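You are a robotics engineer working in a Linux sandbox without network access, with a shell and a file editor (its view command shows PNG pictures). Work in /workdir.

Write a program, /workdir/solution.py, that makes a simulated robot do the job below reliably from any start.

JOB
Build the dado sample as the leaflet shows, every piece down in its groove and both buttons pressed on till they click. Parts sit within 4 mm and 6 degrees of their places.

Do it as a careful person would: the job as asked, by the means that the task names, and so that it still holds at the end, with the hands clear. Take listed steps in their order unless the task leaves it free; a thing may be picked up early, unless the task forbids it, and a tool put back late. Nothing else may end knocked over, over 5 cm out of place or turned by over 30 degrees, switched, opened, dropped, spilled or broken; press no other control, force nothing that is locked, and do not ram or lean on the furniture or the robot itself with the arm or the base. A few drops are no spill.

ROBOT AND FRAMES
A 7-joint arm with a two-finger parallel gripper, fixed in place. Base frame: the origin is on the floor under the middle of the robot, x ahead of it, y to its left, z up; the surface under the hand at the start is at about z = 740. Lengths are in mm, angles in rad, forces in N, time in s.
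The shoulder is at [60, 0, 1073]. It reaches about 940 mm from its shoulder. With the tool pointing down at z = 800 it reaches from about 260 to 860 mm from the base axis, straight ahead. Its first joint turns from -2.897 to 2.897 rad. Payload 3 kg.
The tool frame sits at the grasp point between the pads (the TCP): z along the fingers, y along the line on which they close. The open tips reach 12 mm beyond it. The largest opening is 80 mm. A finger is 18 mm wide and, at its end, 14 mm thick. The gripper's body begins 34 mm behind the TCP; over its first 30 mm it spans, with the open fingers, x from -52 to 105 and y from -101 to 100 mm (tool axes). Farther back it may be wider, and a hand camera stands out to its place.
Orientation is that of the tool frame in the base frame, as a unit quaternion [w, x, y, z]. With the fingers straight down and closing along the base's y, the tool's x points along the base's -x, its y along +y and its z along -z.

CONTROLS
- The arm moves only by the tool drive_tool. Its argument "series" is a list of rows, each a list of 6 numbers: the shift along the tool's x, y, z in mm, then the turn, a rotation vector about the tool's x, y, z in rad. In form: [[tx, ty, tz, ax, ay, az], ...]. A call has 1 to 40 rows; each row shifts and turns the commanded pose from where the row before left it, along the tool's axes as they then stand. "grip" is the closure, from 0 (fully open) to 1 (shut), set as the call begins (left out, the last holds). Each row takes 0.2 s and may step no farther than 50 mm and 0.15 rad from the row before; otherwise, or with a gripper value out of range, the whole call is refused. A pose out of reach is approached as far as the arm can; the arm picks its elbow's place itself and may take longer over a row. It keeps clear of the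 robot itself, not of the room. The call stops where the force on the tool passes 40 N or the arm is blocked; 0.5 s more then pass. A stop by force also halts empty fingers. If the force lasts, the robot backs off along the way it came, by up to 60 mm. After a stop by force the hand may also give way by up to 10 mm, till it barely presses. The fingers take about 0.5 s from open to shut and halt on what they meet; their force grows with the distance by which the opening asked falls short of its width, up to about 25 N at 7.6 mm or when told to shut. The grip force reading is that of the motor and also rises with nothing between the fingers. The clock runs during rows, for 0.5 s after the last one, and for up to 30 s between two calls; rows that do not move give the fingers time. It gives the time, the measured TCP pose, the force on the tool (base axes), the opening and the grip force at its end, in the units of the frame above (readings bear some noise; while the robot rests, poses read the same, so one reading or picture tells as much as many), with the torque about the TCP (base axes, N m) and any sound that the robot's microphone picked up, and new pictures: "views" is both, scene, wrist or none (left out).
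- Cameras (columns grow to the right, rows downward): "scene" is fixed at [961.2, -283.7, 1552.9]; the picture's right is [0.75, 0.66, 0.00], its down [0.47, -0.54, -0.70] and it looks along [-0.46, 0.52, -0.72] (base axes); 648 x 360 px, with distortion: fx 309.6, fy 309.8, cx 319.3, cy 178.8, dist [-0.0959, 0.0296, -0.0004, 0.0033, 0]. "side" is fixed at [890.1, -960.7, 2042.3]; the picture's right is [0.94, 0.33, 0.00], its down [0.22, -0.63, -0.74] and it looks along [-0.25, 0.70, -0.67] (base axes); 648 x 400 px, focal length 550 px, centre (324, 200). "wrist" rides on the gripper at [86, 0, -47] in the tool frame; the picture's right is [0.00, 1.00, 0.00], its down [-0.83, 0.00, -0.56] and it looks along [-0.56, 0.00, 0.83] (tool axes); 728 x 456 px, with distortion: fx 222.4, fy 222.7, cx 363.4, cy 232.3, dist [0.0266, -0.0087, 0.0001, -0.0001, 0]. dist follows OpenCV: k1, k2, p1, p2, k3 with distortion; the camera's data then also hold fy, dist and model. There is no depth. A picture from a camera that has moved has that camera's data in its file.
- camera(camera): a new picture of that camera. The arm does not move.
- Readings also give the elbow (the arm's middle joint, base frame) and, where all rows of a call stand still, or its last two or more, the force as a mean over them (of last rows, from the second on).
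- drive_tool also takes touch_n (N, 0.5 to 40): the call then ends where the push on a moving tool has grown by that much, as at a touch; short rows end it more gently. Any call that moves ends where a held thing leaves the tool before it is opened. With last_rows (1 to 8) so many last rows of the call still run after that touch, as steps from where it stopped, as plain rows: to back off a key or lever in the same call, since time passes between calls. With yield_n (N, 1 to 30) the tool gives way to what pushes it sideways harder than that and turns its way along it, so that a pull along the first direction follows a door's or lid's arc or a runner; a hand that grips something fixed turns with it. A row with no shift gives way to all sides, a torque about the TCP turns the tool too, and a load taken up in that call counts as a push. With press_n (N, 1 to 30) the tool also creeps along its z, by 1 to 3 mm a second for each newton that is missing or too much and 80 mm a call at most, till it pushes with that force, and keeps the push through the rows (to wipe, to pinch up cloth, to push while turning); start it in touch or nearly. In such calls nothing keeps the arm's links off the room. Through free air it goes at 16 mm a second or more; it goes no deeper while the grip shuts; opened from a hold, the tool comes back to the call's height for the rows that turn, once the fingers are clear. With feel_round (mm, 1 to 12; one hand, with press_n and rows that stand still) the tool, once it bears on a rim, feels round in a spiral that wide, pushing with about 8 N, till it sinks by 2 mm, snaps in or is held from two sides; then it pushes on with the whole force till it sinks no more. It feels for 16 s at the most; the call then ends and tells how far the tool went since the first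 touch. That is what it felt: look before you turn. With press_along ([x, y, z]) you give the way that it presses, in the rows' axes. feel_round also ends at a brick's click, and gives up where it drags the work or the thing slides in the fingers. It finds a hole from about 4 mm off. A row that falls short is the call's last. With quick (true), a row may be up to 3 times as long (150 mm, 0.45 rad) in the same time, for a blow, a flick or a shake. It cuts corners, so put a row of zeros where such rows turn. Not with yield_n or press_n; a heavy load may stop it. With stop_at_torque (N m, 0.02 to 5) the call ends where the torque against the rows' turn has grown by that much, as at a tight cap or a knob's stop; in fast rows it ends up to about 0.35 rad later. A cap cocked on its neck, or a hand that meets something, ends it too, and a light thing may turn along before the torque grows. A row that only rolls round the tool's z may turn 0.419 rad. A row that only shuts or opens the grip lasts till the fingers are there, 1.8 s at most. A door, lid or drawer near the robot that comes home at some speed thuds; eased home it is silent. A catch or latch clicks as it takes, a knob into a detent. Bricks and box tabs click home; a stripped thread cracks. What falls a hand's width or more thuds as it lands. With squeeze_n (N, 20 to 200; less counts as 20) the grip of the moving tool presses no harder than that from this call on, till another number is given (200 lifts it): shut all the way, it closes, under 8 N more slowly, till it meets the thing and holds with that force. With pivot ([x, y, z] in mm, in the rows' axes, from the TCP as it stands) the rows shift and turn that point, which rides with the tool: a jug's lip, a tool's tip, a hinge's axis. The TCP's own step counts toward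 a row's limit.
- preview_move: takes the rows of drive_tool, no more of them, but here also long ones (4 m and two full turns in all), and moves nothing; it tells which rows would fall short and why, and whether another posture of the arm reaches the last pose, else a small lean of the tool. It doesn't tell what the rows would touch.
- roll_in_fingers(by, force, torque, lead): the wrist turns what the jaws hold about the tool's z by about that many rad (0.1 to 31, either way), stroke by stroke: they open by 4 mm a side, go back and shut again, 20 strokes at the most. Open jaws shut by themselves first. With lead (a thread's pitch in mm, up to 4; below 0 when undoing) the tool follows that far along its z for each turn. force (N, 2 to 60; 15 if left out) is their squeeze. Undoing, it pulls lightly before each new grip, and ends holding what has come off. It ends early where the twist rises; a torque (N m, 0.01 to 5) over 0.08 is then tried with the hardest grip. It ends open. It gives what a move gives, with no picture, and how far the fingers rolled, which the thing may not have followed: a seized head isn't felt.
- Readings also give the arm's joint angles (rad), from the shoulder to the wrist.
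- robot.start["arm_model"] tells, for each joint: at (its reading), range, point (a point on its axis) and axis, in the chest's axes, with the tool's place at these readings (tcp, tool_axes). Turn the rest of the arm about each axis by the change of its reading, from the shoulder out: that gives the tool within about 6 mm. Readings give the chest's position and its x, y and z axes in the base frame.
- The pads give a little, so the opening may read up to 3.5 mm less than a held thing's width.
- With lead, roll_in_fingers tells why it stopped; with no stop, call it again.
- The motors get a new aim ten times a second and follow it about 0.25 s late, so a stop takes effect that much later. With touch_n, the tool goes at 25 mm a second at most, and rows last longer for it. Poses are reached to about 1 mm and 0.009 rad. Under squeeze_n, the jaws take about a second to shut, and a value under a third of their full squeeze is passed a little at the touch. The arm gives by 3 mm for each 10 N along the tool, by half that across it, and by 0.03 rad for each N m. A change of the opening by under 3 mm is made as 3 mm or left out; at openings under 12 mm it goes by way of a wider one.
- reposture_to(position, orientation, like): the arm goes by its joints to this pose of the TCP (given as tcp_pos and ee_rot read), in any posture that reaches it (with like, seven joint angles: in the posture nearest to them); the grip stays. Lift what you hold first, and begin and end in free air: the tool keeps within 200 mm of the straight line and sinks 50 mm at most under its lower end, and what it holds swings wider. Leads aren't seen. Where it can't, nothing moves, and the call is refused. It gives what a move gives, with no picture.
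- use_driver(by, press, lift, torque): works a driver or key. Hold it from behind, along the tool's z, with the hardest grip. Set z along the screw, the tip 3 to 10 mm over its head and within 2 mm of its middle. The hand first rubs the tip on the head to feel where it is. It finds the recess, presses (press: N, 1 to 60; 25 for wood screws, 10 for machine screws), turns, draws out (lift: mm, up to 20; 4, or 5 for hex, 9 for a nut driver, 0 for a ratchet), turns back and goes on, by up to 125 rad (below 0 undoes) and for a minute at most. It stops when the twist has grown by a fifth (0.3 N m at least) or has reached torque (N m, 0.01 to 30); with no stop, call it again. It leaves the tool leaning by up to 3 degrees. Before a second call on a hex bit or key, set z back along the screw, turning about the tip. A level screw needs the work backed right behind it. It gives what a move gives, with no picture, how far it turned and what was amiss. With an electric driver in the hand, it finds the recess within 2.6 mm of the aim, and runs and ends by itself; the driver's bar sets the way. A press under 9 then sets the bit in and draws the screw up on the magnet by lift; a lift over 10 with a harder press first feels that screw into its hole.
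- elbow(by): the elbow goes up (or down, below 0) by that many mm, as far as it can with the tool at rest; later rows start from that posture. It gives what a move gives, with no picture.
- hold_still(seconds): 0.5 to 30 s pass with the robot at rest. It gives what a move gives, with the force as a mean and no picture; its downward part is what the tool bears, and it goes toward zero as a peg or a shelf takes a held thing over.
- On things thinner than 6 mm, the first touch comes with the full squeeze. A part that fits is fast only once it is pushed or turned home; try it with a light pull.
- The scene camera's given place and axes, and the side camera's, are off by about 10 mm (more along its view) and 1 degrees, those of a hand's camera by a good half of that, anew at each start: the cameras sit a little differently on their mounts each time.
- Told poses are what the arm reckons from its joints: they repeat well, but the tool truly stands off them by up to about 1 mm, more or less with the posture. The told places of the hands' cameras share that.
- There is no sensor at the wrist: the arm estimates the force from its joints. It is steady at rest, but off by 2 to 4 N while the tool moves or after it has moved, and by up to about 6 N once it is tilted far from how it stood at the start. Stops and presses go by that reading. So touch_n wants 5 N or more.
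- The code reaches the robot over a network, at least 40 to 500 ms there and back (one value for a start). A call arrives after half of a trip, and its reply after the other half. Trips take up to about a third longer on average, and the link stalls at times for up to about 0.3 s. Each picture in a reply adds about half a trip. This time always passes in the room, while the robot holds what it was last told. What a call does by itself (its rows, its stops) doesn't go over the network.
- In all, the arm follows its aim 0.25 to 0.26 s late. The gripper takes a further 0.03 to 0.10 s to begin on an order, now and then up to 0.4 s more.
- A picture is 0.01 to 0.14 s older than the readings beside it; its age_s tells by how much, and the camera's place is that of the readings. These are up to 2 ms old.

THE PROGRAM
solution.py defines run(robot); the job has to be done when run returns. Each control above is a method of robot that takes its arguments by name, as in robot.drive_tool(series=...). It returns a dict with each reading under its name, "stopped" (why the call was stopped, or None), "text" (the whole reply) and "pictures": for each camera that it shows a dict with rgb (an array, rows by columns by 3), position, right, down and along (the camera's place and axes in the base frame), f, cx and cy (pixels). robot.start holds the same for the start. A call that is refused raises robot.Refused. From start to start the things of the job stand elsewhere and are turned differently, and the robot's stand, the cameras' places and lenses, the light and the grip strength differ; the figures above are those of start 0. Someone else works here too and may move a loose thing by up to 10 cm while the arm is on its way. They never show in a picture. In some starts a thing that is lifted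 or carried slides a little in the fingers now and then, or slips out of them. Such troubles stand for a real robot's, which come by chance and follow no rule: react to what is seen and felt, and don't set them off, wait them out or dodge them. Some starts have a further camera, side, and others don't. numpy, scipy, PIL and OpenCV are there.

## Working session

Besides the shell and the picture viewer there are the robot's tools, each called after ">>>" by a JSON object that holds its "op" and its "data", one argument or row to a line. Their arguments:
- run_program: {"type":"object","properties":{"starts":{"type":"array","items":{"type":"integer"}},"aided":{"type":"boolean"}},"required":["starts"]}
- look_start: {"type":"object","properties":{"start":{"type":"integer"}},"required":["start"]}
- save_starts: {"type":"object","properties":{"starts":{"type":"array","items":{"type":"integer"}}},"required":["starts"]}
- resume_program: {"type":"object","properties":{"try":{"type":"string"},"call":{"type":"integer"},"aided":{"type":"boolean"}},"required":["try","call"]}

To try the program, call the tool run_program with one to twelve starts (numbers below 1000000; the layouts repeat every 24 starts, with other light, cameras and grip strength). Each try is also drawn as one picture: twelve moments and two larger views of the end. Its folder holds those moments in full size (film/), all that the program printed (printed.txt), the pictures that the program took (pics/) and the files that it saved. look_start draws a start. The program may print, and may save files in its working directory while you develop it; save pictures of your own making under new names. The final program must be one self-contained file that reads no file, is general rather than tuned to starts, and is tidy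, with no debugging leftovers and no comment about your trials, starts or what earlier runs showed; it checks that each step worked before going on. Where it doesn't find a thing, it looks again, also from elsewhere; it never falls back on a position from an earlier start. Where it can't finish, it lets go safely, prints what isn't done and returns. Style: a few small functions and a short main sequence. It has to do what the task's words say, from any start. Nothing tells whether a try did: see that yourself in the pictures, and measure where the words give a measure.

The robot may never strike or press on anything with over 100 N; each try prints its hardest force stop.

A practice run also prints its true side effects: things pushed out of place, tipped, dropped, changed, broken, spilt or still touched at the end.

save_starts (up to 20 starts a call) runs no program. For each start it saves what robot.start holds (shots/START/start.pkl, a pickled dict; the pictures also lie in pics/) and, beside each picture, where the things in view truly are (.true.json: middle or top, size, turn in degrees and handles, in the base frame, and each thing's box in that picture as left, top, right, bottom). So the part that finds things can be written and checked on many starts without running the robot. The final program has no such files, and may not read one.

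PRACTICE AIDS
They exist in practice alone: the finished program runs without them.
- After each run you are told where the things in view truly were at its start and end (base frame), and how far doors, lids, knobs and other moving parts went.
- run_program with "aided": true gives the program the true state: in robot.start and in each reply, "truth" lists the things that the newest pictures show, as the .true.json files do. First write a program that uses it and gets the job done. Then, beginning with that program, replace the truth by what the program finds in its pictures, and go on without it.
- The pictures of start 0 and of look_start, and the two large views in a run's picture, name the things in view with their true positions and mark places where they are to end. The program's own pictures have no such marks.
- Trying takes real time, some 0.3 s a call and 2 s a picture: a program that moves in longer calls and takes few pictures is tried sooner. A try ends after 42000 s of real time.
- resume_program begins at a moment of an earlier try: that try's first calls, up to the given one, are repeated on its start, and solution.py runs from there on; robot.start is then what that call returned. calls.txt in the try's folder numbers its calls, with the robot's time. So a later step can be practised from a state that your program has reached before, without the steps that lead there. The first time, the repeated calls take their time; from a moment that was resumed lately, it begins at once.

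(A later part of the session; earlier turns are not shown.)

```bash
cd /workdir; cat src/c_arm.py src/e_vision.py src/f_find.py src/g_arm.py
```

```text
# ---------------------------------------------------------------- the arm

PALM = Boxes.of([(-21, 21, -102, 102, -46, -34), (-26, 26, -104, 104, -62, -46), (-32, 32, -104, 104, -105, -62),
                 (-52, -30, -18, 18, -84, -41), (70, 108, -18, 18, -80, -38), (20, 90, -8, 8, -108, -58),
                 (-45, 45, -45, 45, -165, -100), (-33, 33, -100, 0, -145, -100)])
OPEN_TIPS = Shape(hulls=[list(itertools.product((8.98, 9), (49.2 * side, 54.15 * side), (-5.7, 9.3))) for side in (-1, 1)],
                  pitch=2)


def finger_boxes(opening):
    rows = []
    for side in (-1, 1):
        for half, inner, outer, z0, z1 in ((9, 0, 14.5, -6, 12), (10, 1, 21, -13, -6), (10.5, 3, 27, -36, -13)):
            rows.append((-half, half, side * (opening / 2 + inner), side * (opening / 2 + outer), z0, z1))
    return Boxes.of(rows)


def hand_boxes(opening):
    return Boxes.join([PALM, finger_boxes(opening)])


class Kinematics:
    """The arm's joints, from the model that the robot tells."""

    def __init__(self, start):
        model = start["arm_model"]
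        chest = frame(start["chest position"], np.array(start["chest axes"]).T)
        self.at = np.array(model["at"])
        self.low, self.high = np.array(model["range"]).T
        self.points = apply(chest, model["point"])
        self.axes = unit(np.array(model["axis"]) @ chest[:3, :3].T)
        self.tool = chest @ frame(model["tcp"], Rotation.from_matrix(np.array(model["tool_axes"]).T).as_matrix())

    def chain(self, q):
        """The tool's pose and each joint's point and axis."""
        T, points, axes = np.eye(4), [], []
        for p, a, angle in zip(self.points, self.axes, q - self.at):
            points.append(T[:3, :3] @ p + T[:3, 3])
            axes.append(T[:3, :3] @ a)
            step = frame(rot=a * angle)
            step[:3, 3] = p - step[:3, :3] @ p
            T = T @ step
        return T @ self.tool, np.array(points), np.array(axes)

    def margin(self, q):
        return min((q - self.low).min(), (self.high - q).min())

    def solve(self, goal, q, rounds=40):
        """Joint angles near q that reach the goal, drawn off their limits; None if there are none."""
        q = np.array(q, float)
        for k in range(rounds):
            T, points, axes = self.chain(q)
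            miss = np.r_[(goal[:3, 3] - T[:3, 3]) / 300, cv2.Rodrigues(goal[:3, :3] @ T[:3, :3].T)[0][:, 0]]
            if np.abs(miss).max() < 2e-3 and k >= rounds // 4:
                return q
            J = np.r_[np.cross(axes, T[:3, 3] - points).T / 300, axes.T]
            back = J.T @ np.linalg.inv(J @ J.T + 1e-3 * np.eye(6))
            ease = np.maximum(self.low + 0.5 - q, 0) - np.maximum(q - self.high + 0.5, 0)
            ease[2] -= 0.2 * q[2] * (abs(q[4]) < 1.2)
            step = back @ miss + (ease - back @ J @ ease) * (k < rounds // 2)
            q = np.clip(q + step / max(1, np.abs(step).max() / 0.5), self.low, self.high)
        return None

    def posture(self, goal):
        """Joint angles for a tool pose: with the elbow up if that leaves enough play, else with the wrist turned over."""
        wrist, found = apply(goal, (0, 0, -207)) - self.points[1], []
        for swing, wrist_turn in ((0, 0), (-0.7, 2), (0.7, -2)) if np.linalg.norm(wrist) < 830 else ():
            q = np.array([np.arctan2(wrist[1], wrist[0]) - swing, 0.3 + 0.7 * abs(swing), swing, 1.9, wrist_turn, 0.8, 0])
            twist = (inv(self.chain(q)[0]) @ goal)[:3, :3]
            roll = np.arctan2(twist[1, 0] - twist[0, 1], twist[0, 0] + twist[1, 1])
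            middle = (self.low[6] + self.high[6]) / 2
            q[6] = np.clip((roll - middle + np.pi) % (2 * np.pi) - np.pi + middle, self.low[6], self.high[6])
            found += [q for q in [self.solve(goal, q)] if q is not None]
            if not swing and found and self.margin(found[0]) > 0.25:
                break
        return max(found, key=self.margin, default=None)

    def links(self, q):
        """Boxes round the wrist and the forearm."""
        T, points, axes = self.chain(q)
        head, forearm = apply(T, (0, 0, -207)), unit(np.cross(axes[5], axes[4]))
        wrist_axes = np.c_[np.cross(axes[5], axes[6]), axes[5], axes[6]]
        return Boxes(np.array([head, points[5], points[5] - 130 * axes[4]]),
                     np.array([wrist_axes, wrist_axes, np.c_[forearm, axes[4], axes[5]]]),
                     np.array([(48, 65, 58), (52, 95, 55), (58, 170, 105)], float))


# ---------------------------------------------------------------- seeing

def camera_pose(data):
    return frame(data["position"], Rotation.from_matrix(np.c_[data["right"], data["down"], data["along"]]).as_matrix())


def sample(image, px):
    """The image's values at these pixels."""
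    flat = px.reshape(-1, 2).astype(np.float32)
    padded = np.resize(flat, (len(flat) // 1024 * 1024 + 1024, 2)).reshape(-1, 1024, 2)
    values = cv2.remap(image, padded, None, cv2.INTER_LINEAR, borderMode=cv2.BORDER_REPLICATE)
    return values.reshape(-1, *image.shape[2:])[:len(flat)].reshape(px.shape[:-1] + image.shape[2:])


class Picture:
    """A picture from the hand, the poses of its camera and of the tool, and the boxes of the hand that block its view."""

    def __init__(self, data, tool, opening):
        self.pose, self.tool = camera_pose(data), tool
        self.blockers = Boxes.join([finger_boxes(opening).grown(1.5), PALM.take([0])]).at(tool)
        self.focal = np.array([data["f"], data.get("fy", data["f"])])
        self.centre = np.array([data["cx"], data["cy"]], float)
        self.dist = np.array(data.get("dist", np.zeros(5)), float)
        self.rgb = np.ascontiguousarray(data["rgb"])
        self.size = np.array(self.rgb.shape[1::-1])
        self.smooth = cv2.GaussianBlur(self.rgb.astype(np.float32), (0, 0), 0.6)

    def move(self, motion):
        self.pose, self.tool, self.blockers = motion @ self.pose, motion @ self.tool, self.blockers.at(motion)

    def project(self, points):
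        """Pixels of points in the base frame, and which of them lie in the picture."""
        to_camera = inv(self.pose).astype(points.dtype)
        x, y, z = to_camera[:3, :3] @ points.reshape(-1, 3).T + to_camera[:3, 3:]
        x, y = x / np.maximum(z, 1), y / np.maximum(z, 1)
        r2 = np.minimum(x * x + y * y, 4)
        k1, k2, p1, p2, k3 = self.dist.tolist()
        stretch = 1 + r2 * (k1 + r2 * (k2 + r2 * k3)) + 2 * (p1 * y + p2 * x)
        (fx, fy), (cx, cy), (width, height) = self.focal.tolist(), self.centre.tolist(), self.size.tolist()
        u, v = (x * stretch + p2 * r2) * fx + cx, (y * stretch + p1 * r2) * fy + cy
        seen = (z > 1) & (r2 < 2.9) & (u > 4) & (v > 4) & (u < width - 5) & (v < height - 5)
        return np.stack([u, v], 1).reshape(*points.shape[:-1], 2), seen.reshape(points.shape[:-1])

    def rays(self, px):
        """The directions, in the base frame, in which these pixels look."""
        flat = cv2.undistortPoints(((px - self.centre) / self.focal).reshape(-1, 1, 2), np.eye(3), self.dist)
        return unit(np.c_[flat[:, 0], np.ones(len(flat))]).reshape(*px.shape[:-1], 3) @ self.pose[:3, :3].T

    def render(self, boxes):
        """For each pixel the distance to the nearest of the boxes, and the number of the face hit: three to a box."""
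        rays = self.rays(np.stack(np.meshgrid(*(np.arange(0.5, n, 2) for n in self.size)), -1))
        depth, number = np.full(rays.shape[:2], 1e4), np.full(rays.shape[:2], -1)
        corners, starts = boxes.corners().reshape(-1, 8, 3), boxes.local(self.pose[None, :3, 3])[0]
        ahead = ((corners - self.pose[:3, 3]) @ self.pose[:3, 2]).min(1) > 5
        for k, px in enumerate(self.project(corners)[0] / 2):
            (x0, y0), (x1, y1) = np.clip([px.min(0) - 4, px.max(0) + 5], 0, 1e4).astype(int)
            window = np.s_[y0:y1, x0:x1] if ahead[k] else np.s_[:, :]
            way = np.moveaxis(rays[window] @ boxes.R[k], 2, 0) + 1e-9
            middle, half = -starts[k][:, None, None] / way, boxes.h[k][:, None, None] / np.abs(way)
            enter = (middle - half).max(0)
            hit = (enter < (middle + half).min(0)) & (enter > 0) & (enter < depth[window])
            depth[window][hit], number[window][hit] = enter[hit], 3 * k + (middle - half).argmax(0)[hit]
        return (image.repeat(2, 0).repeat(2, 1)[:self.size[1], :self.size[0]] for image in (depth, number))

    def edge_near(self, px, normal, reach):
        """The distance along the normal to the likeliest edge, and that edge's strength (0: none)."""
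        steps = np.arange(-reach - 1, reach + 1.01, 0.5)
        side = normal[:, ::-1] * (1, -1)
        line = px[:, None] + steps[:, None] * normal[:, None]
        colour = sum(sample(self.smooth, line + k * side[:, None]) for k in (-1, 0, 1)) / 3
        slope = np.linalg.norm(colour[:, 2:] - colour[:, :-2], axis=2)
        before, peak, after = slope[:, :-2], slope[:, 1:-1], slope[:, 2:]
        strength = peak / (0.05 * colour.mean((1, 2))[:, None] + 3) * ((peak >= before) & (peak > after))
        k = (np.minimum(strength, 3) ** 0.7 * np.exp(-(steps[2:-2] / reach) ** 2)).argmax(1)
        before, peak, after, strength = (a[np.arange(len(k)), k] for a in (before, peak, after, strength))
        shift = 0.25 * (after - before) / np.maximum(2 * peak - before - after, 1e-6)
        return steps[2:-2][k] + np.clip(shift, -0.25, 0.25), strength


class Edges:
    """The edge points of some bodies (shape, pose) that a picture can show, in the base frame."""

    def __init__(self, picture, bodies, hiders=NOTHING, of_hand=False):
        self.picture, eye, rows = picture, picture.pose[:3, 3], []
        for shape, pose in bodies:
            index = np.flatnonzero(picture.project(apply(pose, shape.points))[1])
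            index = shape.facing(apply(inv(pose), eye), index)
            rows.append(np.c_[apply(pose, shape.points[index]), shape.ways[index] @ pose[:3, :3].T])
        rows = np.concatenate(rows)
        hiders = Boxes.join([hiders, NOTHING if of_hand else picture.blockers, *(shape.solid.at(pose) for shape, pose in bodies)])
        rows = rows[~hiders.hides(eye, rows[:, :3])]
        self.points, self.ways = rows[:, :3], rows[:, 3:]

    def measure(self, motion, reach):
        """With the bodies moved: offsets (px) to the picture's edges, their weights, the points and px per mm."""
        points = apply(motion, self.points)
        px = self.picture.project(points)[0]
        slopes = np.stack([self.picture.project(points + 0.1 * e)[0] - px for e in np.eye(3)], 2) / 0.1
        tangent = np.einsum("nij,nj->ni", slopes, self.ways @ motion[:3, :3].T)
        normal = unit(tangent[:, ::-1] * (1, -1) + 1e-9)
        offset, strength = self.picture.edge_near(px, normal, reach)
        weight = np.clip(strength - 0.6, 0, 1.5) / 1.5 / (1 + (offset / (0.3 * reach)) ** 2) ** 2
        return offset, weight, points, np.einsum("ni,nij->nj", normal, slopes)


def rates(pivot, points, push):
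    """How the offsets change with a shift along and a turn about the pivot's axes."""
    push = push @ pivot[:3, :3]
    return np.c_[push, np.cross(apply(inv(pivot), points), push)]


def nudge(step):
    return frame(step[:3], step[3:])


def improve(total, spread, J, offset, weight):
    """A least-squares step for unknowns that have moved by total so far and are known to within spread."""
    stiff = 1 / np.asarray(spread, float) ** 2
    return np.linalg.solve(J.T @ (J * weight[:, None]) + np.diag(stiff), J.T @ (weight * offset) - stiff * total)


def align(bodies, pictures, hiders, pivot, spread, reaches):
    """The motion that lays the bodies' edges on those in the pictures; spread is what it may be, about the pivot."""
    edges = [Edges(picture, bodies, hiders) for picture in pictures]
    total, motion = np.zeros(6), np.eye(4)
    for reach in reaches:
        offset, weight, points, push = map(np.concatenate, zip(*(e.measure(motion, reach) for e in edges)))
        total += improve(total, spread, rates(motion @ pivot, points, push), offset, weight)
        motion = pivot @ nudge(total) @ inv(pivot)
    return motion


def calibrate(pictures, kit, hiders=NOTHING):
    """From pictures with open fingers: the correction of the camera's seat, the kit's pose, and how well it then shows."""
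    told, total = [picture.pose for picture in pictures], np.zeros(12)
    spread = (10, 10, 10, 0.02, 0.02, 0.02, 30, 30, 0.5, 0.001, 0.001, 0.05)
    for shape, reaches, tip_reaches in ((BOARD, (30, 30, 24, 20, 16, 12, 10, 8, 6, 4), ()), (KIT, (4, 3, 3, 2), ()),
                                        (KIT, (4, 4, 3, 3, 2, 2, 1.5, 1.5), (16, 12, 8, 6, 4, 3, 2, 2))):
        pose = kit @ nudge(total[6:])
        edges = [Edges(picture, [(shape, pose)], hiders) for picture in pictures]
        tips = [Edges(picture, [(OPEN_TIPS, picture.tool)], of_hand=True) for picture in pictures]
        for reach, tip_reach in itertools.zip_longest(reaches, tip_reaches):
            now, rows = kit @ nudge(total[6:]), []
            for e in edges:
                offset, weight, points, push = e.measure(now @ inv(pose), reach)
                rows.append((np.c_[-rates(e.picture.pose, points, push), rates(now, points, push)], offset, weight))
            shown = np.concatenate([row[2] for row in rows]).mean()
            for e in tips if tip_reach else ():
                offset, weight, points, push = e.measure(np.eye(4), tip_reach)
                rows.append((np.c_[-rates(e.picture.pose, points, push), np.zeros((len(points), 6))], offset, 4 * weight))
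            total += improve(total, spread, *map(np.concatenate, zip(*rows)))
            for picture, T in zip(pictures, told):
                picture.pose = T @ nudge(total[:6])
    for picture, T in zip(pictures, told):
        picture.pose = T
    return nudge(total[:6]), kit @ nudge(total[6:]), shown


def support(bodies, pictures, hiders=NOTHING, reach=2.5):
    """For each edge point of the bodies that a picture can show, how well it does show (0 to 1)."""
    return np.concatenate([Edges(p, bodies, hiders).measure(np.eye(4), reach)[1] for p in pictures])


def spot_board(pictures):
    """The board's rough pose: a warm oblong with blue table all round it, its long side towards the robot."""
    cell = 10.0
    xs = np.arange(-1100, 1400, cell)
    ground = np.stack([*np.meshgrid(xs, xs), np.full((len(xs),) * 2, TABLE_Z + BOARD_THICK)], -1)
    warmth, count = 0.0, 0.5
    for picture in pictures:
        px, seen = picture.project(ground)
        rgb = sample(picture.smooth, px)
        warmth = warmth + seen * np.tanh(12 * (rgb[..., 0] - rgb[..., 2]) / (rgb.sum(-1) + 60))
        count = count + seen
    warmth = (warmth / count).astype(np.float32)
    board = Boxes.of([BOARD_SPAN])
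    dx, dy = np.meshgrid(*[np.arange(-52, 53) * cell] * 2)
    best = (-np.inf, None)
    for yaw in np.radians(np.arange(0, 180, 1.5)):
        out = np.maximum(np.abs(dx * np.cos(yaw) + dy * np.sin(yaw)) - board.h[0, 0],
                         np.abs(dy * np.cos(yaw) - dx * np.sin(yaw)) - board.h[0, 1])
        inside, rim, ring = out < 0, (out < 0) & (out > -40), (out > 0) & (out < 40)
        pattern = 0.5 * inside / inside.sum() + 0.5 * rim / rim.sum() - ring / ring.sum()
        score = cv2.filter2D(warmth, -1, pattern.astype(np.float32), borderType=cv2.BORDER_CONSTANT)
        if score.max() > best[0]:
            best = (score.max(), frame(ground.reshape(-1, 3)[score.argmax()], yaw * Z))
    score, middle = best
    if middle[:2, 1] @ middle[:2, 3] < 0:
        middle = middle @ turned(Z, 180)
    return middle @ frame((0, -board.c[0, 1], 0)), score


def paced(poses, stride):
    """Some of the closely spaced poses, so that a move starts and ends gently, and a pause."""
    n = int(len(poses) / stride) + 1
    t = np.arange(1, n + 1) / n
    return [poses[int(k)] for k in np.ceil((3 - 2 * t) * t * t * len(poses) - 1e-9) - 1] + [poses[-1]]


class Arm:
    """The robot with what has been learnt of it: where its camera sits and how far its readings are off."""

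    def __init__(self, robot):
        self.robot, self.reply, self.joints = robot, robot.start, Kinematics(robot.start)
        self.drift, self.mount = np.eye(4), np.eye(4)
        self.camera = inv(self.told) @ camera_pose(robot.start["pictures"]["wrist"])

    @property
    def told(self):
        w, x, y, z = self.reply["ee_rot"]
        return frame(self.reply["tcp_pos"], Rotation.from_quat([x, y, z, w]).as_matrix())

    @property
    def pose(self):
        return self.drift @ self.told

    @property
    def opening(self):
        return self.reply["gripper_width"]

    def drive(self, aims, **options):
        """Leads the tool through these poses. False if it was stopped or fell short."""
        poses = [self.pose]
        for aim in aims:
            poses += between(poses[-1], aim, 48, 8.3)
        steps = [inv(a) @ b for a, b in zip(poses, poses[1:])]
        for k in range(0, len(steps), 40):
            rows = [[*step[:3, 3].tolist(), *rotvec(step).tolist()] for step in steps[k:k + 40]]
            self.reply = self.robot.drive_tool(series=rows, **options)
            if self.reply["stopped"] or apart(self.pose, poses[k + len(rows)])[0] > 15:
                return False
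        return True

    def follow(self, legs, stride=7, **options):
        return self.drive([pose for leg in legs for pose in paced(leg, stride)], **options)

    def rise(self, by):
        return self.follow([between(self.pose, shifted(self.pose, by * Z))])

    def grip(self, opening):
        self.drive([self.pose], grip=float(np.clip(1 - opening / 80, 0, 1)))

    def settle(self, goal, point=(0, 0, 0), within=0.25):
        """Brings a point that rides with the tool to its place. The joints stick, so each try comes from a little above."""
        for k in range(10):
            miss = apply(goal, point) - apply(self.pose, point)
            askew = apart(self.pose, goal)[1] > 0.35 and k < 4
            if np.abs(miss * (1, 1, 0.4)).max() < within and not askew:
                return
            aim = goal if askew else shifted(self.pose, miss)
            self.drive([shifted(aim, 2.5 * Z), aim, aim])

    def picture(self):
        data = self.robot.camera(camera="wrist")["pictures"]["wrist"]
        picture = Picture(data, camera_pose(data) @ inv(self.camera), self.opening)
        picture.pose = picture.pose @ self.mount
        return picture

    def looking(self, target, lean, bearing, distance):
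        """The tool's pose that points the camera at a target, leaning from straight down towards a bearing."""
        view = turned(Z, bearing) @ turned(Y, -lean) @ frame(rot=np.c_[Y, X, -Z])
        return frame(target) @ view @ frame((0, 0, -distance)) @ inv(self.camera)

    def legs_to(self, goal, height):
        """Up, across by the joints and down, as three lists of poses; None if the arm can't."""
        start = self.pose
        a, b = (shifted(T, (0, 0, max(0, height - T[2, 3]))) for T in (start, goal))
        qa, qb = self.joints.solve(a, self.reply["joint angles"]), self.joints.posture(b)
        if qa is None or qb is None:
            return None
        across = [a]
        for t in np.linspace(0, 1, int(np.abs(qb - qa).max() / 0.15) + 2)[1:-1]:
            across.append(self.joints.chain(qa + t * (qb - qa))[0])
            across[-1][2, 3] = a[2, 3] + t * (b[2, 3] - a[2, 3])
        return [between(start, a), sum((between(p, q) for p, q in zip(across, across[1:] + [b])), []), between(b, goal)]

    def travel(self, goal, obstacles, load=NOTHING):
        """Goes to the goal by the lowest way that keeps the hand and its load well clear."""
        body = Boxes.join([hand_boxes(self.opening), load])
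        for height in np.arange(min(self.pose[2, 3], goal[2, 3]), TABLE_Z + 500, 20):
            legs = self.legs_to(goal, height)
            if legs and all(body.at(pose).gap(obstacles) > 25 for pose in legs[1][::4] + legs[1][-1:]):
                return self.follow(legs)
        return False
```

```bash
cd /workdir; cat src/h_bench.py src/i_plan.py
```

```text
# ---------------------------------------------------------------- what is on the table

SURE = 2.2


def lattice(span, pitch):
    """A level grid of points over (x0, x1, y0, y1)."""
    x, y = np.meshgrid(np.arange(span[0], span[1], pitch), np.arange(span[2], span[3], pitch))
    return np.stack([x, y, 0.0 * x], -1)


class Part:
    def __init__(self, kind, pose=None):
        self.kind, self.pose, self.seated = kind, pose, False

    @property
    def body(self):
        return self.kind.shape, self.pose

    @property
    def middle(self):
        return apply(self.pose, self.kind.shape.middle)

    @property
    def boxes(self):
        return self.kind.shape.bulk.at(self.pose).grown(6 * (self.kind is LEAFLET))


class Bench:
    """The kit, the leaflet and the parts, as far as they have been found."""

    def __init__(self, kit, pictures):
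        self.kit, self.parts = kit, []
        board = apply(kit, lattice(BOARD_SPAN, 20).reshape(-1, 3))
        colours = np.concatenate([sample(p.smooth, px[seen]) for p in pictures for px, seen in [p.project(board)]])
        self.board_colour = np.median(colours[colours.sum(1) > np.median(colours.sum(1))], 0)

    def loose(self, *but):
        return [p for p in self.parts if p.pose is not None and p.kind is not LEAFLET and not p.seated and p not in but]

    def solids(self, *but):
        """Colours and boxes of all that is known."""
        fixed = [("blue", Boxes.of([TABLE_SPAN])), ("board", BOARD.solid), ("wood", KIT.solid.take(KIT.solid.c[:, 2] > 0))]
        return [(colour, boxes.at(self.kit)) for colour, boxes in fixed] + [
            (p.kind.colour, p.boxes) for p in self.parts if p not in but and p.pose is not None]

    def boxes(self, *but):
        return Boxes.join(boxes for _, boxes in self.solids(*but))

    def spots(self, kind):
        """Points over which such a thing may be: the leaflet stands behind the board, and no part under it."""
        spots = lattice((*TABLE_SPAN[:2], 130, 400) if kind is LEAFLET else (*TABLE_SPAN[:3], 280), 6)
        spots = apply(self.kit, spots.reshape(-1, 3))
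        for part in self.parts:
            if part.kind is LEAFLET and kind is not LEAFLET and part.pose is not None:
                x, y, _ = apply(inv(part.pose @ frame(rot=LEAFLET.faces[0].T)), spots).T
                spots = spots[(np.abs(x) > 225) | (y < 0)]
        return spots


def ground(boxes, points):
    """The height of what lies under each point."""
    start, way = boxes.local(points * (1, 1, 0) + 2000 * Z), 1e-9 - boxes.R[:, 2]
    enter, leave = (-start / way - boxes.h / np.abs(way)).max(2), (-start / way + boxes.h / np.abs(way)).min(2)
    return np.where(enter < leave, 2000 - enter, TABLE_Z).max(1)


def ramp(value, zero, one):
    return np.clip((value - zero) / (one - zero), 0, 1)


def colour_classes(picture, board_colour):
    """How much each pixel looks like each colour, judged against the board's so that the light drops out."""
    r, g, b = np.moveaxis(np.log((picture.smooth + 8) / (board_colour + 8)).astype(np.float32), 2, 0)
    cool, light = b - r, (r + g + b) / 3
    green = g - r - cool / 3
    blue = ramp(cool - np.maximum(light, 0), 0.38, 0.48) * ramp(green, 0.2, 0.14)
    pale = ramp(np.abs(green), 0.09, 0.05) * (1 - blue) * ramp(light, -1.4, -1.0)
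    return {"blue": blue, "paper": pale, "cream": pale, "white": pale * ramp(cool, 0.1, 0.25) * ramp(light, -0.6, -0.3),
            "green": np.maximum(ramp(green, 0.04, 0.1) * ramp(light, 0.1, -0.2) * (1 - blue),
                                ramp(green, -0.03, 0.04) * ramp(light, -0.8, -1.1)),
            "red": ramp(green, -0.05, -0.1) * ramp(light, -0.2, -0.5)}


def edge_field(picture, mask):
    """Edge strength with the doubled angle of the edge's normal within a mask, spread over a few pixels."""
    dx, dy = (cv2.Sobel(picture.smooth, cv2.CV_32F, *order) / 8 for order in ((1, 0), (0, 1)))
    field = np.dstack([(dx * dx - dy * dy).sum(2), (2 * dx * dy).sum(2)])
    faint = (0.05 * picture.smooth.mean(2) + 3) ** 2
    return cv2.GaussianBlur(field * (mask / (np.linalg.norm(field, axis=2) + faint))[..., None], (0, 0), 1.5)


def straight_edges(picture, mask):
    """The eye and the rays through both ends of each straight edge that lies mostly within the mask."""
    lines = cv2.createLineSegmentDetector().detect(cv2.cvtColor(picture.rgb, cv2.COLOR_RGB2GRAY))[0]
    ends = np.zeros((1, 2, 2)) if lines is None else lines.reshape(-1, 2, 2).astype(float)
    along = np.einsum("kj,nji->nki", np.linspace((0.9, 0.1), (0.1, 0.9), 7), ends)
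    rows = np.concatenate([np.tile(picture.pose[:3, 3], (len(ends), 1, 1)), picture.rays(ends)], 1)
    return rows[sample(mask.astype(np.float32), along).mean(1) > 0.6]


class Clues:
    """What some pictures say for and against a part standing somewhere, beside all that is known."""

    def __init__(self, bench, part, pictures):
        self.shape, self.pictures, self.views, self.lines = part.kind.shape, pictures, [], []
        solids, colour = bench.solids(part), part.kind.colour
        for picture in pictures:
            depth, number = picture.render(Boxes.join([boxes for _, boxes in solids] + [picture.blockers]))
            names = np.array([name for name, boxes in solids for _ in boxes.c] + ["?"] * (len(picture.blockers.c) + 1))
            classes, printed = colour_classes(picture, bench.board_colour), (names == "paper")[number // 3]
            alike = np.isin(names, ("?", colour, "wood") + ("board",) * (colour == "cream"))[number // 3]
            merit = np.where(alike, 0.2 + 0.5 * classes["white"] * (colour == "cream"), 1)
            plain = (ndimage.maximum_filter(number, 4) == ndimage.minimum_filter(number, 4)) & ~printed
            merit = (classes[colour] * (1 + merit) - 1).astype(np.float32)
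            self.views.append((picture, depth * ~printed, merit, edge_field(picture, plain)))
            self.lines.append(straight_edges(picture, plain & (number >= 0) & ndimage.maximum_filter(classes[colour] > 0.5, 5)))
        self.rng = np.random.default_rng(len(pictures))
        inside = self.rng.uniform(self.shape.low, self.shape.high, (2000, 3))
        self.inside = inside[self.shape.bulk.depth(inside) < -0.5][:32]
        odds = self.shape.crease * (np.abs(self.shape.ways) @ self.shape.size) ** -0.4
        self.rim = self.rng.choice(len(odds), 90, p=odds / odds.sum())

    @staticmethod
    def _in_sight(picture, depth, points):
        px, seen = picture.project(points)
        column, row = np.moveaxis(px.astype(int) * seen[..., None], -1, 0)
        to_eye = picture.pose[:3, 3].astype(points.dtype) - points
        return px, seen & (np.einsum("...i,...i", to_eye, to_eye) < (depth[row, column] + 3) ** 2), to_eye

    def colour(self, points):
        """From -1 (the wrong colour in all pictures, or in none of them) to 1 for each point."""
        total, count = 0, 0
        for picture, depth, merit, _ in self.views:
            px, seen, _ = self._in_sight(picture, depth, points)
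            total, count = total + seen * sample(merit, px), count + seen
        return np.where(count > 0, total / (0.8 * count + 0.2 * len(self.views)), -1)

    def edges(self, R, middles, rim):
        """How well these edge points lie on edges that nothing known accounts for."""
        shape, total, count = self.shape, 0, 0
        offsets, ways, *faces = ((v[rim] @ R.transpose(0, 2, 1)).astype(np.float32) for v in (
            shape.points - shape.middle, shape.ways, shape.face_a, shape.face_b))
        points = offsets + middles[:, None].astype(np.float32)
        for picture, depth, _, field in self.views:
            px, seen, to_eye = self._in_sight(picture, depth, points)
            seen &= np.maximum(*(np.einsum("...i,...i", face, to_eye) for face in faces)) > 0
            (u, v), (c, s) = (np.moveaxis(a, 2, 0) for a in (picture.project(points + ways)[0] - px, sample(field, px)))
            total += (seen * (c * (v * v - u * u) - 2 * s * u * v) / (u * u + v * v + 1e-6)).mean(1)
            count += seen.mean(1)
        return total / (0.8 * count + 0.12 * len(self.views))

    def score(self, R, middles, share=1.0):
        """How well the part would fit with these turns and middles, judged by a share of its points."""
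        inside = (self.inside[:int(32 * share)] - self.shape.middle) @ R.transpose(0, 2, 1) + middles[:, None]
        return self.colour(inside.astype(np.float32)).mean(1) + 3 * self.edges(R, middles, self.rim[:int(90 * share)])


def yawed(angles, R):
    return Rotation.from_rotvec(np.outer(angles, Z)).as_matrix() @ R


def guesses_by_colour(bench, part, clues, spots, count):
    """Random resting poses (turns and middles) over those spots where the part's colour is seen."""
    faces, under = np.array(part.kind.faces), ground(bench.boxes(part), spots)
    middles = np.concatenate([np.c_[spots[:, :2], under + height] for height in np.abs(faces[:, 2]) @ part.kind.shape.size / 2])
    odds = np.exp(5 * clues.colour(middles))
    drawn = clues.rng.choice(len(middles), count, p=odds / odds.sum())
    return yawed(clues.rng.uniform(0, 2 * np.pi, count), faces[drawn // len(spots)]), middles[drawn]


def guesses_by_lines(bench, part, clues, spots, count):
    """Random resting poses over the spots that put one of the part's edges on a straight edge in a picture."""
    shape, rng, lines = part.kind.shape, clues.rng, np.concatenate(clues.lines)
    if not len(lines):
        return np.zeros((0, 3, 3)), np.zeros((0, 3))
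    odds = np.linalg.norm(lines[:, 1] - lines[:, 2], axis=1) ** 1.5
    eye, first, last = lines[rng.choice(len(lines), count, p=odds / odds.sum())].transpose(1, 0, 2)
    R, k = rng.choice(part.kind.faces, count), rng.choice(np.flatnonzero(shape.crease), count)
    way, normal = np.einsum("nij,nj->ni", R, shape.ways[k]), np.cross(first, last)
    yaw = np.arctan2(normal[:, 0], -normal[:, 1]) - np.arctan2(way[:, 1], way[:, 0]) + np.pi * rng.integers(2, size=count)
    R = yawed(np.where(np.abs(way[:, 2]) < 0.9, yaw, rng.uniform(0, 2 * np.pi, count)), R)
    offset = np.einsum("nij,nj->ni", R, shape.points[k] - shape.middle)
    z = bench.kit[2, 3] - BOARD_THICK * rng.integers(2, size=count) + np.abs(R[:, 2]) @ shape.size / 2
    ray = first + (last - first) * rng.uniform(0, 1, (count, 1))
    middles = eye + ray * ((z + offset[:, 2] - eye[:, 2]) / ray[:, 2])[:, None] - offset
    over = cKDTree(spots[:, :2]).query(middles[:, :2], distance_upper_bound=10)[0] < 10
    return R[over], middles[over]


def candidates(bench, part, clues, spots):
    """The likeliest poses of a part that rests over one of the spots, bred from random ones."""
    shape, rng = part.kind.shape, clues.rng
    R, middles = map(np.concatenate, zip(guesses_by_colour(bench, part, clues, spots, 12000),
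                                         guesses_by_lines(bench, part, clues, spots, 24000)))
    unlikely = (part.kind is LEAFLET) * (R[:, :, 0] @ bench.kit[:3, 0] < 0.85)
    best = np.argsort(9 * unlikely - clues.score(R, middles, 0.2))[:2000]
    R, middles = R[best], middles[best]
    score, size = clues.score(R, middles), shape.size / 2
    for keep, step in ((150, 4), (80, 3), (60, 3), (40, 2), (30, 1.5), (20, 1)):
        parents = np.repeat(fittest(middles, score, keep), 8)
        turn = rng.normal(0, step / np.sqrt((size ** 2).sum() - size ** 2), (len(parents), 3))
        shift = R[parents] @ rng.normal(0, step * (0.5 + size / 50), (len(parents), 3))[..., None]
        young = R[parents] @ Rotation.from_rotvec(turn).as_matrix(), middles[parents] + shift[..., 0] * (1, 1, 0.6)
        R, middles = np.concatenate([R, young[0]]), np.concatenate([middles, young[1]])
        score = np.r_[score, clues.score(*young)]
    return [frame(middles[k], R[k]) @ frame(-shape.middle) for k in fittest(middles, score, 4, 1)]


def fittest(middles, score, count, crowd=8):
    """The best, but no more than a crowd of them close together."""
    chosen = []
    for k in np.argsort(-score):
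        if (np.abs(middles[chosen] - middles[k]).max(1) < 25).sum() < crowd:
            chosen.append(k)
        if len(chosen) == count:
            break
    return chosen


def levelled(shape, faces, pose, boxes):
    """The nearest pose in which the shape rests flat on the boxes, or None if that is far off."""
    up = max((face[2] for face in faces), key=lambda up: up @ pose[2, :3])
    lean, middle = np.cross(pose[:3, :3] @ up, Z), apply(pose, shape.middle)
    lean *= np.arcsin(np.linalg.norm(lean)) / (np.linalg.norm(lean) + 1e-9)
    flat = frame(middle, lean) @ frame(rot=pose[:3, :3]) @ frame(-shape.middle)
    drop = apply(flat, shape.corners)[:, 2].min() - ground(boxes, middle[None])[0]
    return shifted(flat, -drop * Z) if np.linalg.norm(lean) * shape.size.min() < 9 and abs(drop) < 7 else None


def shown(shape, pose, pictures, hiders):
    """How well the shape's edges show in the pictures: about 0.2 by chance and 0.6 where it is."""
    weights = support([(shape, pose)], pictures, hiders)
    return weights.sum() / (len(weights) + 30)


def fitted(bench, part, pose, pictures, reaches):
    """How well the part shows once laid on the pictures' edges, and its pose then: flat, if that does about as well."""
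    shape, hiders = part.kind.shape, bench.boxes(part)

    def laid(pose, spread):
        pose = align([(shape, pose)], pictures, hiders, frame(apply(pose, shape.middle)), spread, reaches) @ pose
        return shown(shape, pose, pictures, hiders), pose
    merit, free = laid(pose, (5, 5, 5, 0.1, 0.1, 0.1))
    uneven = np.ptp(ground(hiders, apply(free, shape.corners))) > 1
    flats = [levelled(shape, part.kind.faces, T, hiders) for T in (pose, free)]
    fits = [laid(flat, (5, 5, 0.2, 2e-4, 2e-4, 0.1)) for flat in flats if flat is not None]
    return max([((0.9 if uneven else 0.75) * merit, free), *fits], key=lambda fit: fit[0])


def ways_round(bench, part, pose, pictures):
    """The fits of the part turned each way in which it fills about the same room, the best first."""
    fits = [fitted(bench, part, pose @ flip, pictures, (5, 3, 2, 1.5)) for flip in part.kind.flips]
    return sorted(fits, key=lambda fit: -fit[0])


def judged(bench, part, pose, clues):
    """How sure it is that the part is near this pose (about 1 for a chance likeness, 3 for the part), and its best pose."""
    shape = part.kind.shape
    slides = np.outer(np.linspace(-0.4, 0.4, 81), shape.size * (shape.size == shape.size.max()))
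    pose = fitted(bench, part, pose, clues.pictures, (8, 6, 4, 3, 2))[1]
    scores = clues.score(np.tile(pose[:3, :3], (len(slides), 1, 1)), apply(pose, shape.middle + slides))
    merit, pose = ways_round(bench, part, pose @ frame(slides[scores.argmax()]), clues.pictures)[0]
    overlap = min(0, 2 + shape.bulk.at(pose).gap(bench.boxes(part)))
    return clues.score(pose[None, :3, :3], apply(pose, shape.middle[None]))[0] + 2 * merit + 0.2 * overlap, pose


def search(bench, part, pictures, spots, rounds):
    """How sure the part's likeliest pose is, and that pose: where it is thought to be, or else over one of the spots."""
    clues = Clues(bench, part, pictures)
    found = [] if part.pose is None else [judged(bench, part, part.pose, clues)]
    for _ in range(rounds):
        if any(sure > SURE for sure, _ in found) or not len(spots):
            break
        for pose in candidates(bench, part, clues, spots):
            found.append(judged(bench, part, pose, clues))
            spots = spots[np.abs(spots - apply(pose, part.kind.shape.middle))[:, :2].max(1) > 25]
    return max(found, key=lambda one: one[0])


# ---------------------------------------------------------------- how to get a part to a place

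PAD_AHEAD = 3.0
FINGER_GAPS = (10.0, 6.0, 4.0, 2.5)
ROBOT_FOOT = Boxes.of([(-150, 200, -150, 150, 0, 1250)])
WORK_ROOM = Boxes.of(both_ends((25, 290, -200, -55, -20, 200)))
Hold = namedtuple("Hold", "tool width cost")  # the tool's pose in the part's frame and the width between the pads
Move = namedtuple("Move", "like hold place last blockers room")


@functools.cache
def holds_of(kind):
    shape, found = kind.shape, []
    for axis in np.flatnonzero(shape.size < 60)[:1 if kind.round else 3]:
        spots = [(shape.middle[k],) if k == axis else values for k, values in enumerate(kind.spots)]
        for ranked, side, angle in itertools.product(itertools.product(*map(enumerate, spots)), (1, -1), range(0, 360, 15)):
            (ranks, spot), y, z = zip(*ranked), side * np.eye(3)[axis], np.eye(3)[axis - 1]
            tool = frame(spot, np.c_[np.cross(y, z), y, z]) @ turned(Y, angle) @ frame(-PAD_AHEAD * Z)
            if PALM.at(tool).gap(shape.bulk) > 2.5:
                found.append(Hold(tool, shape.size[axis], 0.1 * sum(ranks)))
    return found


def room_for(tool, width, obstacles):
    """The widest opening that leaves the fingers as much room outside as inside, and the hand's clearance then."""
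    gaps = [hand_boxes(width + 2 * gap).at(tool).gap(obstacles, 12) for gap in FINGER_GAPS]
    best = np.argmax(np.minimum(gaps, FINGER_GAPS) + 0.01 * np.array(gaps))
    return width + 2 * FINGER_GAPS[best], gaps[best]


def steady_faces(kind):
    """The ways in which such a part can be left standing."""
    for face in kind.faces:
        corners = (kind.shape.corners - kind.shape.middle) @ face.T
        foot = corners[corners[:, 2] < corners[:, 2].min() + 0.1]
        if np.ptp(foot[:, :2], axis=0).min() > 10:
            yield face, -corners[:, 2].min()


def rests_for(bench, part, keep_clear):
    """Poses in which the part can be put down for a while, on flat ground and out of the way, each with a cost."""
    shape, pitch, rests = part.kind.shape, 8, []
    grid = apply(bench.kit, lattice((-540, 540, -270, 130), pitch))
    spots, level = grid.reshape(-1, 3), bench.kit[2, 3] + 1
    spots[:, 2] = ground(Boxes.join([bench.boxes(part), keep_clear]), spots)
    cost = np.maximum(130 - pitch * ndimage.distance_transform_edt(grid[..., 2] < level + 50), 0).ravel() / 60
    cost += np.maximum(np.abs(np.linalg.norm(spots[:, :2], axis=1) - 540) - 100, 0) / 100
    cost += 1.5 * (WORK_ROOM.at(bench.kit).depth(spots) < 0) + np.where(spots[:, 2] < level, 0, np.inf)
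    shelf = [(0, apply(p.pose, (x, -2, 18))) for p in bench.parts for x in (-70, 70)
             if p.kind is CHAIR_RAIL and p.seated and part.kind is BUTTON]
    for (face, lift), yaw in itertools.product(steady_faces(part.kind), range(0, 360, 30)):
        R = turned(Z, yaw)[:3, :3] @ face
        footprint = (np.abs(lattice((-200, 201, -200, 201), pitch) @ R) < shape.size / 2 + 12).all(2).astype(np.uint8)
        flat = cv2.morphologyEx(grid[..., 2], cv2.MORPH_GRADIENT, footprint, borderValue=0).ravel() < 1
        free = np.flatnonzero(flat & np.isfinite(cost))
        for price, spot in [(cost[k], spots[k]) for k in free[fittest(spots[free] / 4, -cost[free], 4, 1)]] + shelf:
            rests.append((frame(spot + lift * Z, bench.kit[:3, :3] @ R) @ frame(-shape.middle), price))
    return rests


def cheapest_way(cost, first, last):
    """The cheapest chain (place, hold), (next place, same hold), ... of up to four moves from a first place to a last."""
    reach, trail = [np.where(first, 0, np.inf)], []
    for _ in range(4):
        picked = reach[-1][:, None] + cost
        placed = picked.min(0) + cost + 3
        trail.append((picked.argmin(0), placed.argmin(1)))
        reach.append(placed.min(1))
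    totals = np.where(last, reach[1:], np.inf)
    moves, place = np.unravel_index(totals.argmin(), totals.shape)
    way = []
    for origin, hold in trail[moves::-1] if np.isfinite(totals.min()) else ():
        way = [(origin[hold[place]], hold[place]), (place, hold[place])] + way
        place = origin[hold[place]]
    return way


class Planner:
    """Finds how to bring a part to one of some goals, by way of rests and with loose parts moved aside if need be."""

    def __init__(self, joints, bench, part, movable):
        self.joints, self.bench, self.part, self.holds = joints, bench, part, holds_of(part.kind)
        self.movable = {other: other.boxes.grown(2.5 * (other.kind.shape.size[2] > 55)) for other in movable}
        self.fixed = Boxes.join([bench.boxes(part, *movable), ROBOT_FOOT])

    def leanings(self, place):
        """For each hold, how far the hand leans and the part's weight twists it; infinite where it is under the table."""
        tools = place @ np.array([hold.tool for hold in self.holds])
        lowest = (tools[:, 2, :3] @ hand_boxes(30).corners().T).min(1) + tools[:, 2, 3]
        lean, tilt = np.arccos(np.clip(-tools[:, 2, 2], -1, 1)), np.abs(tools[:, 2, 1])
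        lever = np.linalg.norm((tools[:, :3, 3] - apply(place, self.part.kind.shape.middle))[:, :2], axis=1)
        return np.where(((lowest > TABLE_Z) | (tilt > 0.1)) & (lean < 1.6) & (tilt < 0.65),
                        lean + 2 * tilt + lever / 40 + [hold.cost for hold in self.holds], np.inf)

    def effort(self, place, hold):
        """How awkward this hold is there (infinite: can't be done), the loose parts in its way, and the room it takes."""
        tool = place @ hold.tool
        if room_for(tool, hold.width, self.fixed)[1] < 1.2:
            return np.inf, [], NOTHING
        low = self.joints.posture(tool)
        high = None if low is None else self.joints.solve(shifted(tool, 100 * Z), low)
        margin = 0 if high is None else min(map(self.joints.margin, (low, high)))
        if margin < 0.08 or self.joints.links(low).gap(self.fixed) < 10:
            return np.inf, [], NOTHING
        room = Boxes.join([hand_boxes(hold.width + 2 * FINGER_GAPS[-1]).at(tool).grown(1.2), self.joints.links(low).grown(8)])
        blockers = [other for other, boxes in self.movable.items() if room.gap(boxes) < 0]
        staying = Boxes.join([self.fixed, *(boxes for other, boxes in self.movable.items() if other not in blockers)])
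        tight = max(0, 3 / room_for(tool, hold.width, staying)[1] - 0.5) + 3 * max(0, 0.3 - margin)
        return tight + 4 * len(blockers), blockers, room

    def first_move(self, goals, rests):
        """The first move of the best way, if there is one, given (pose, cost) of the goals and of the rests."""
        alike, known = self.part.kind.alike, {}
        places, prices = zip(*[(self.part.pose @ like, 0) for like in alike], *goals, *rests)
        cost = np.array([self.leanings(place) + price for place, price in zip(places, prices)])
        index = np.arange(len(places)) - len(alike)
        while len(known) < 6000:
            way = cheapest_way(cost, index < 0, (index >= 0) & (index < len(goals)))
            for place, hold in sorted(set(way) - set(known)):
                known[place, hold] = self.effort(places[place], self.holds[hold])
                cost[place, hold] += known[place, hold][0]
                if known[place, hold][0]:
                    break
            else:
                efforts = [known[stop] for stop in way]
                blockers, room = sum((e[1] for e in efforts), []), Boxes.join(e[2] for e in efforts)
                return way and Move(alike[way[0][0]], self.holds[way[0][1]], places[way[1][0]], len(way) == 2, blockers, room)
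```

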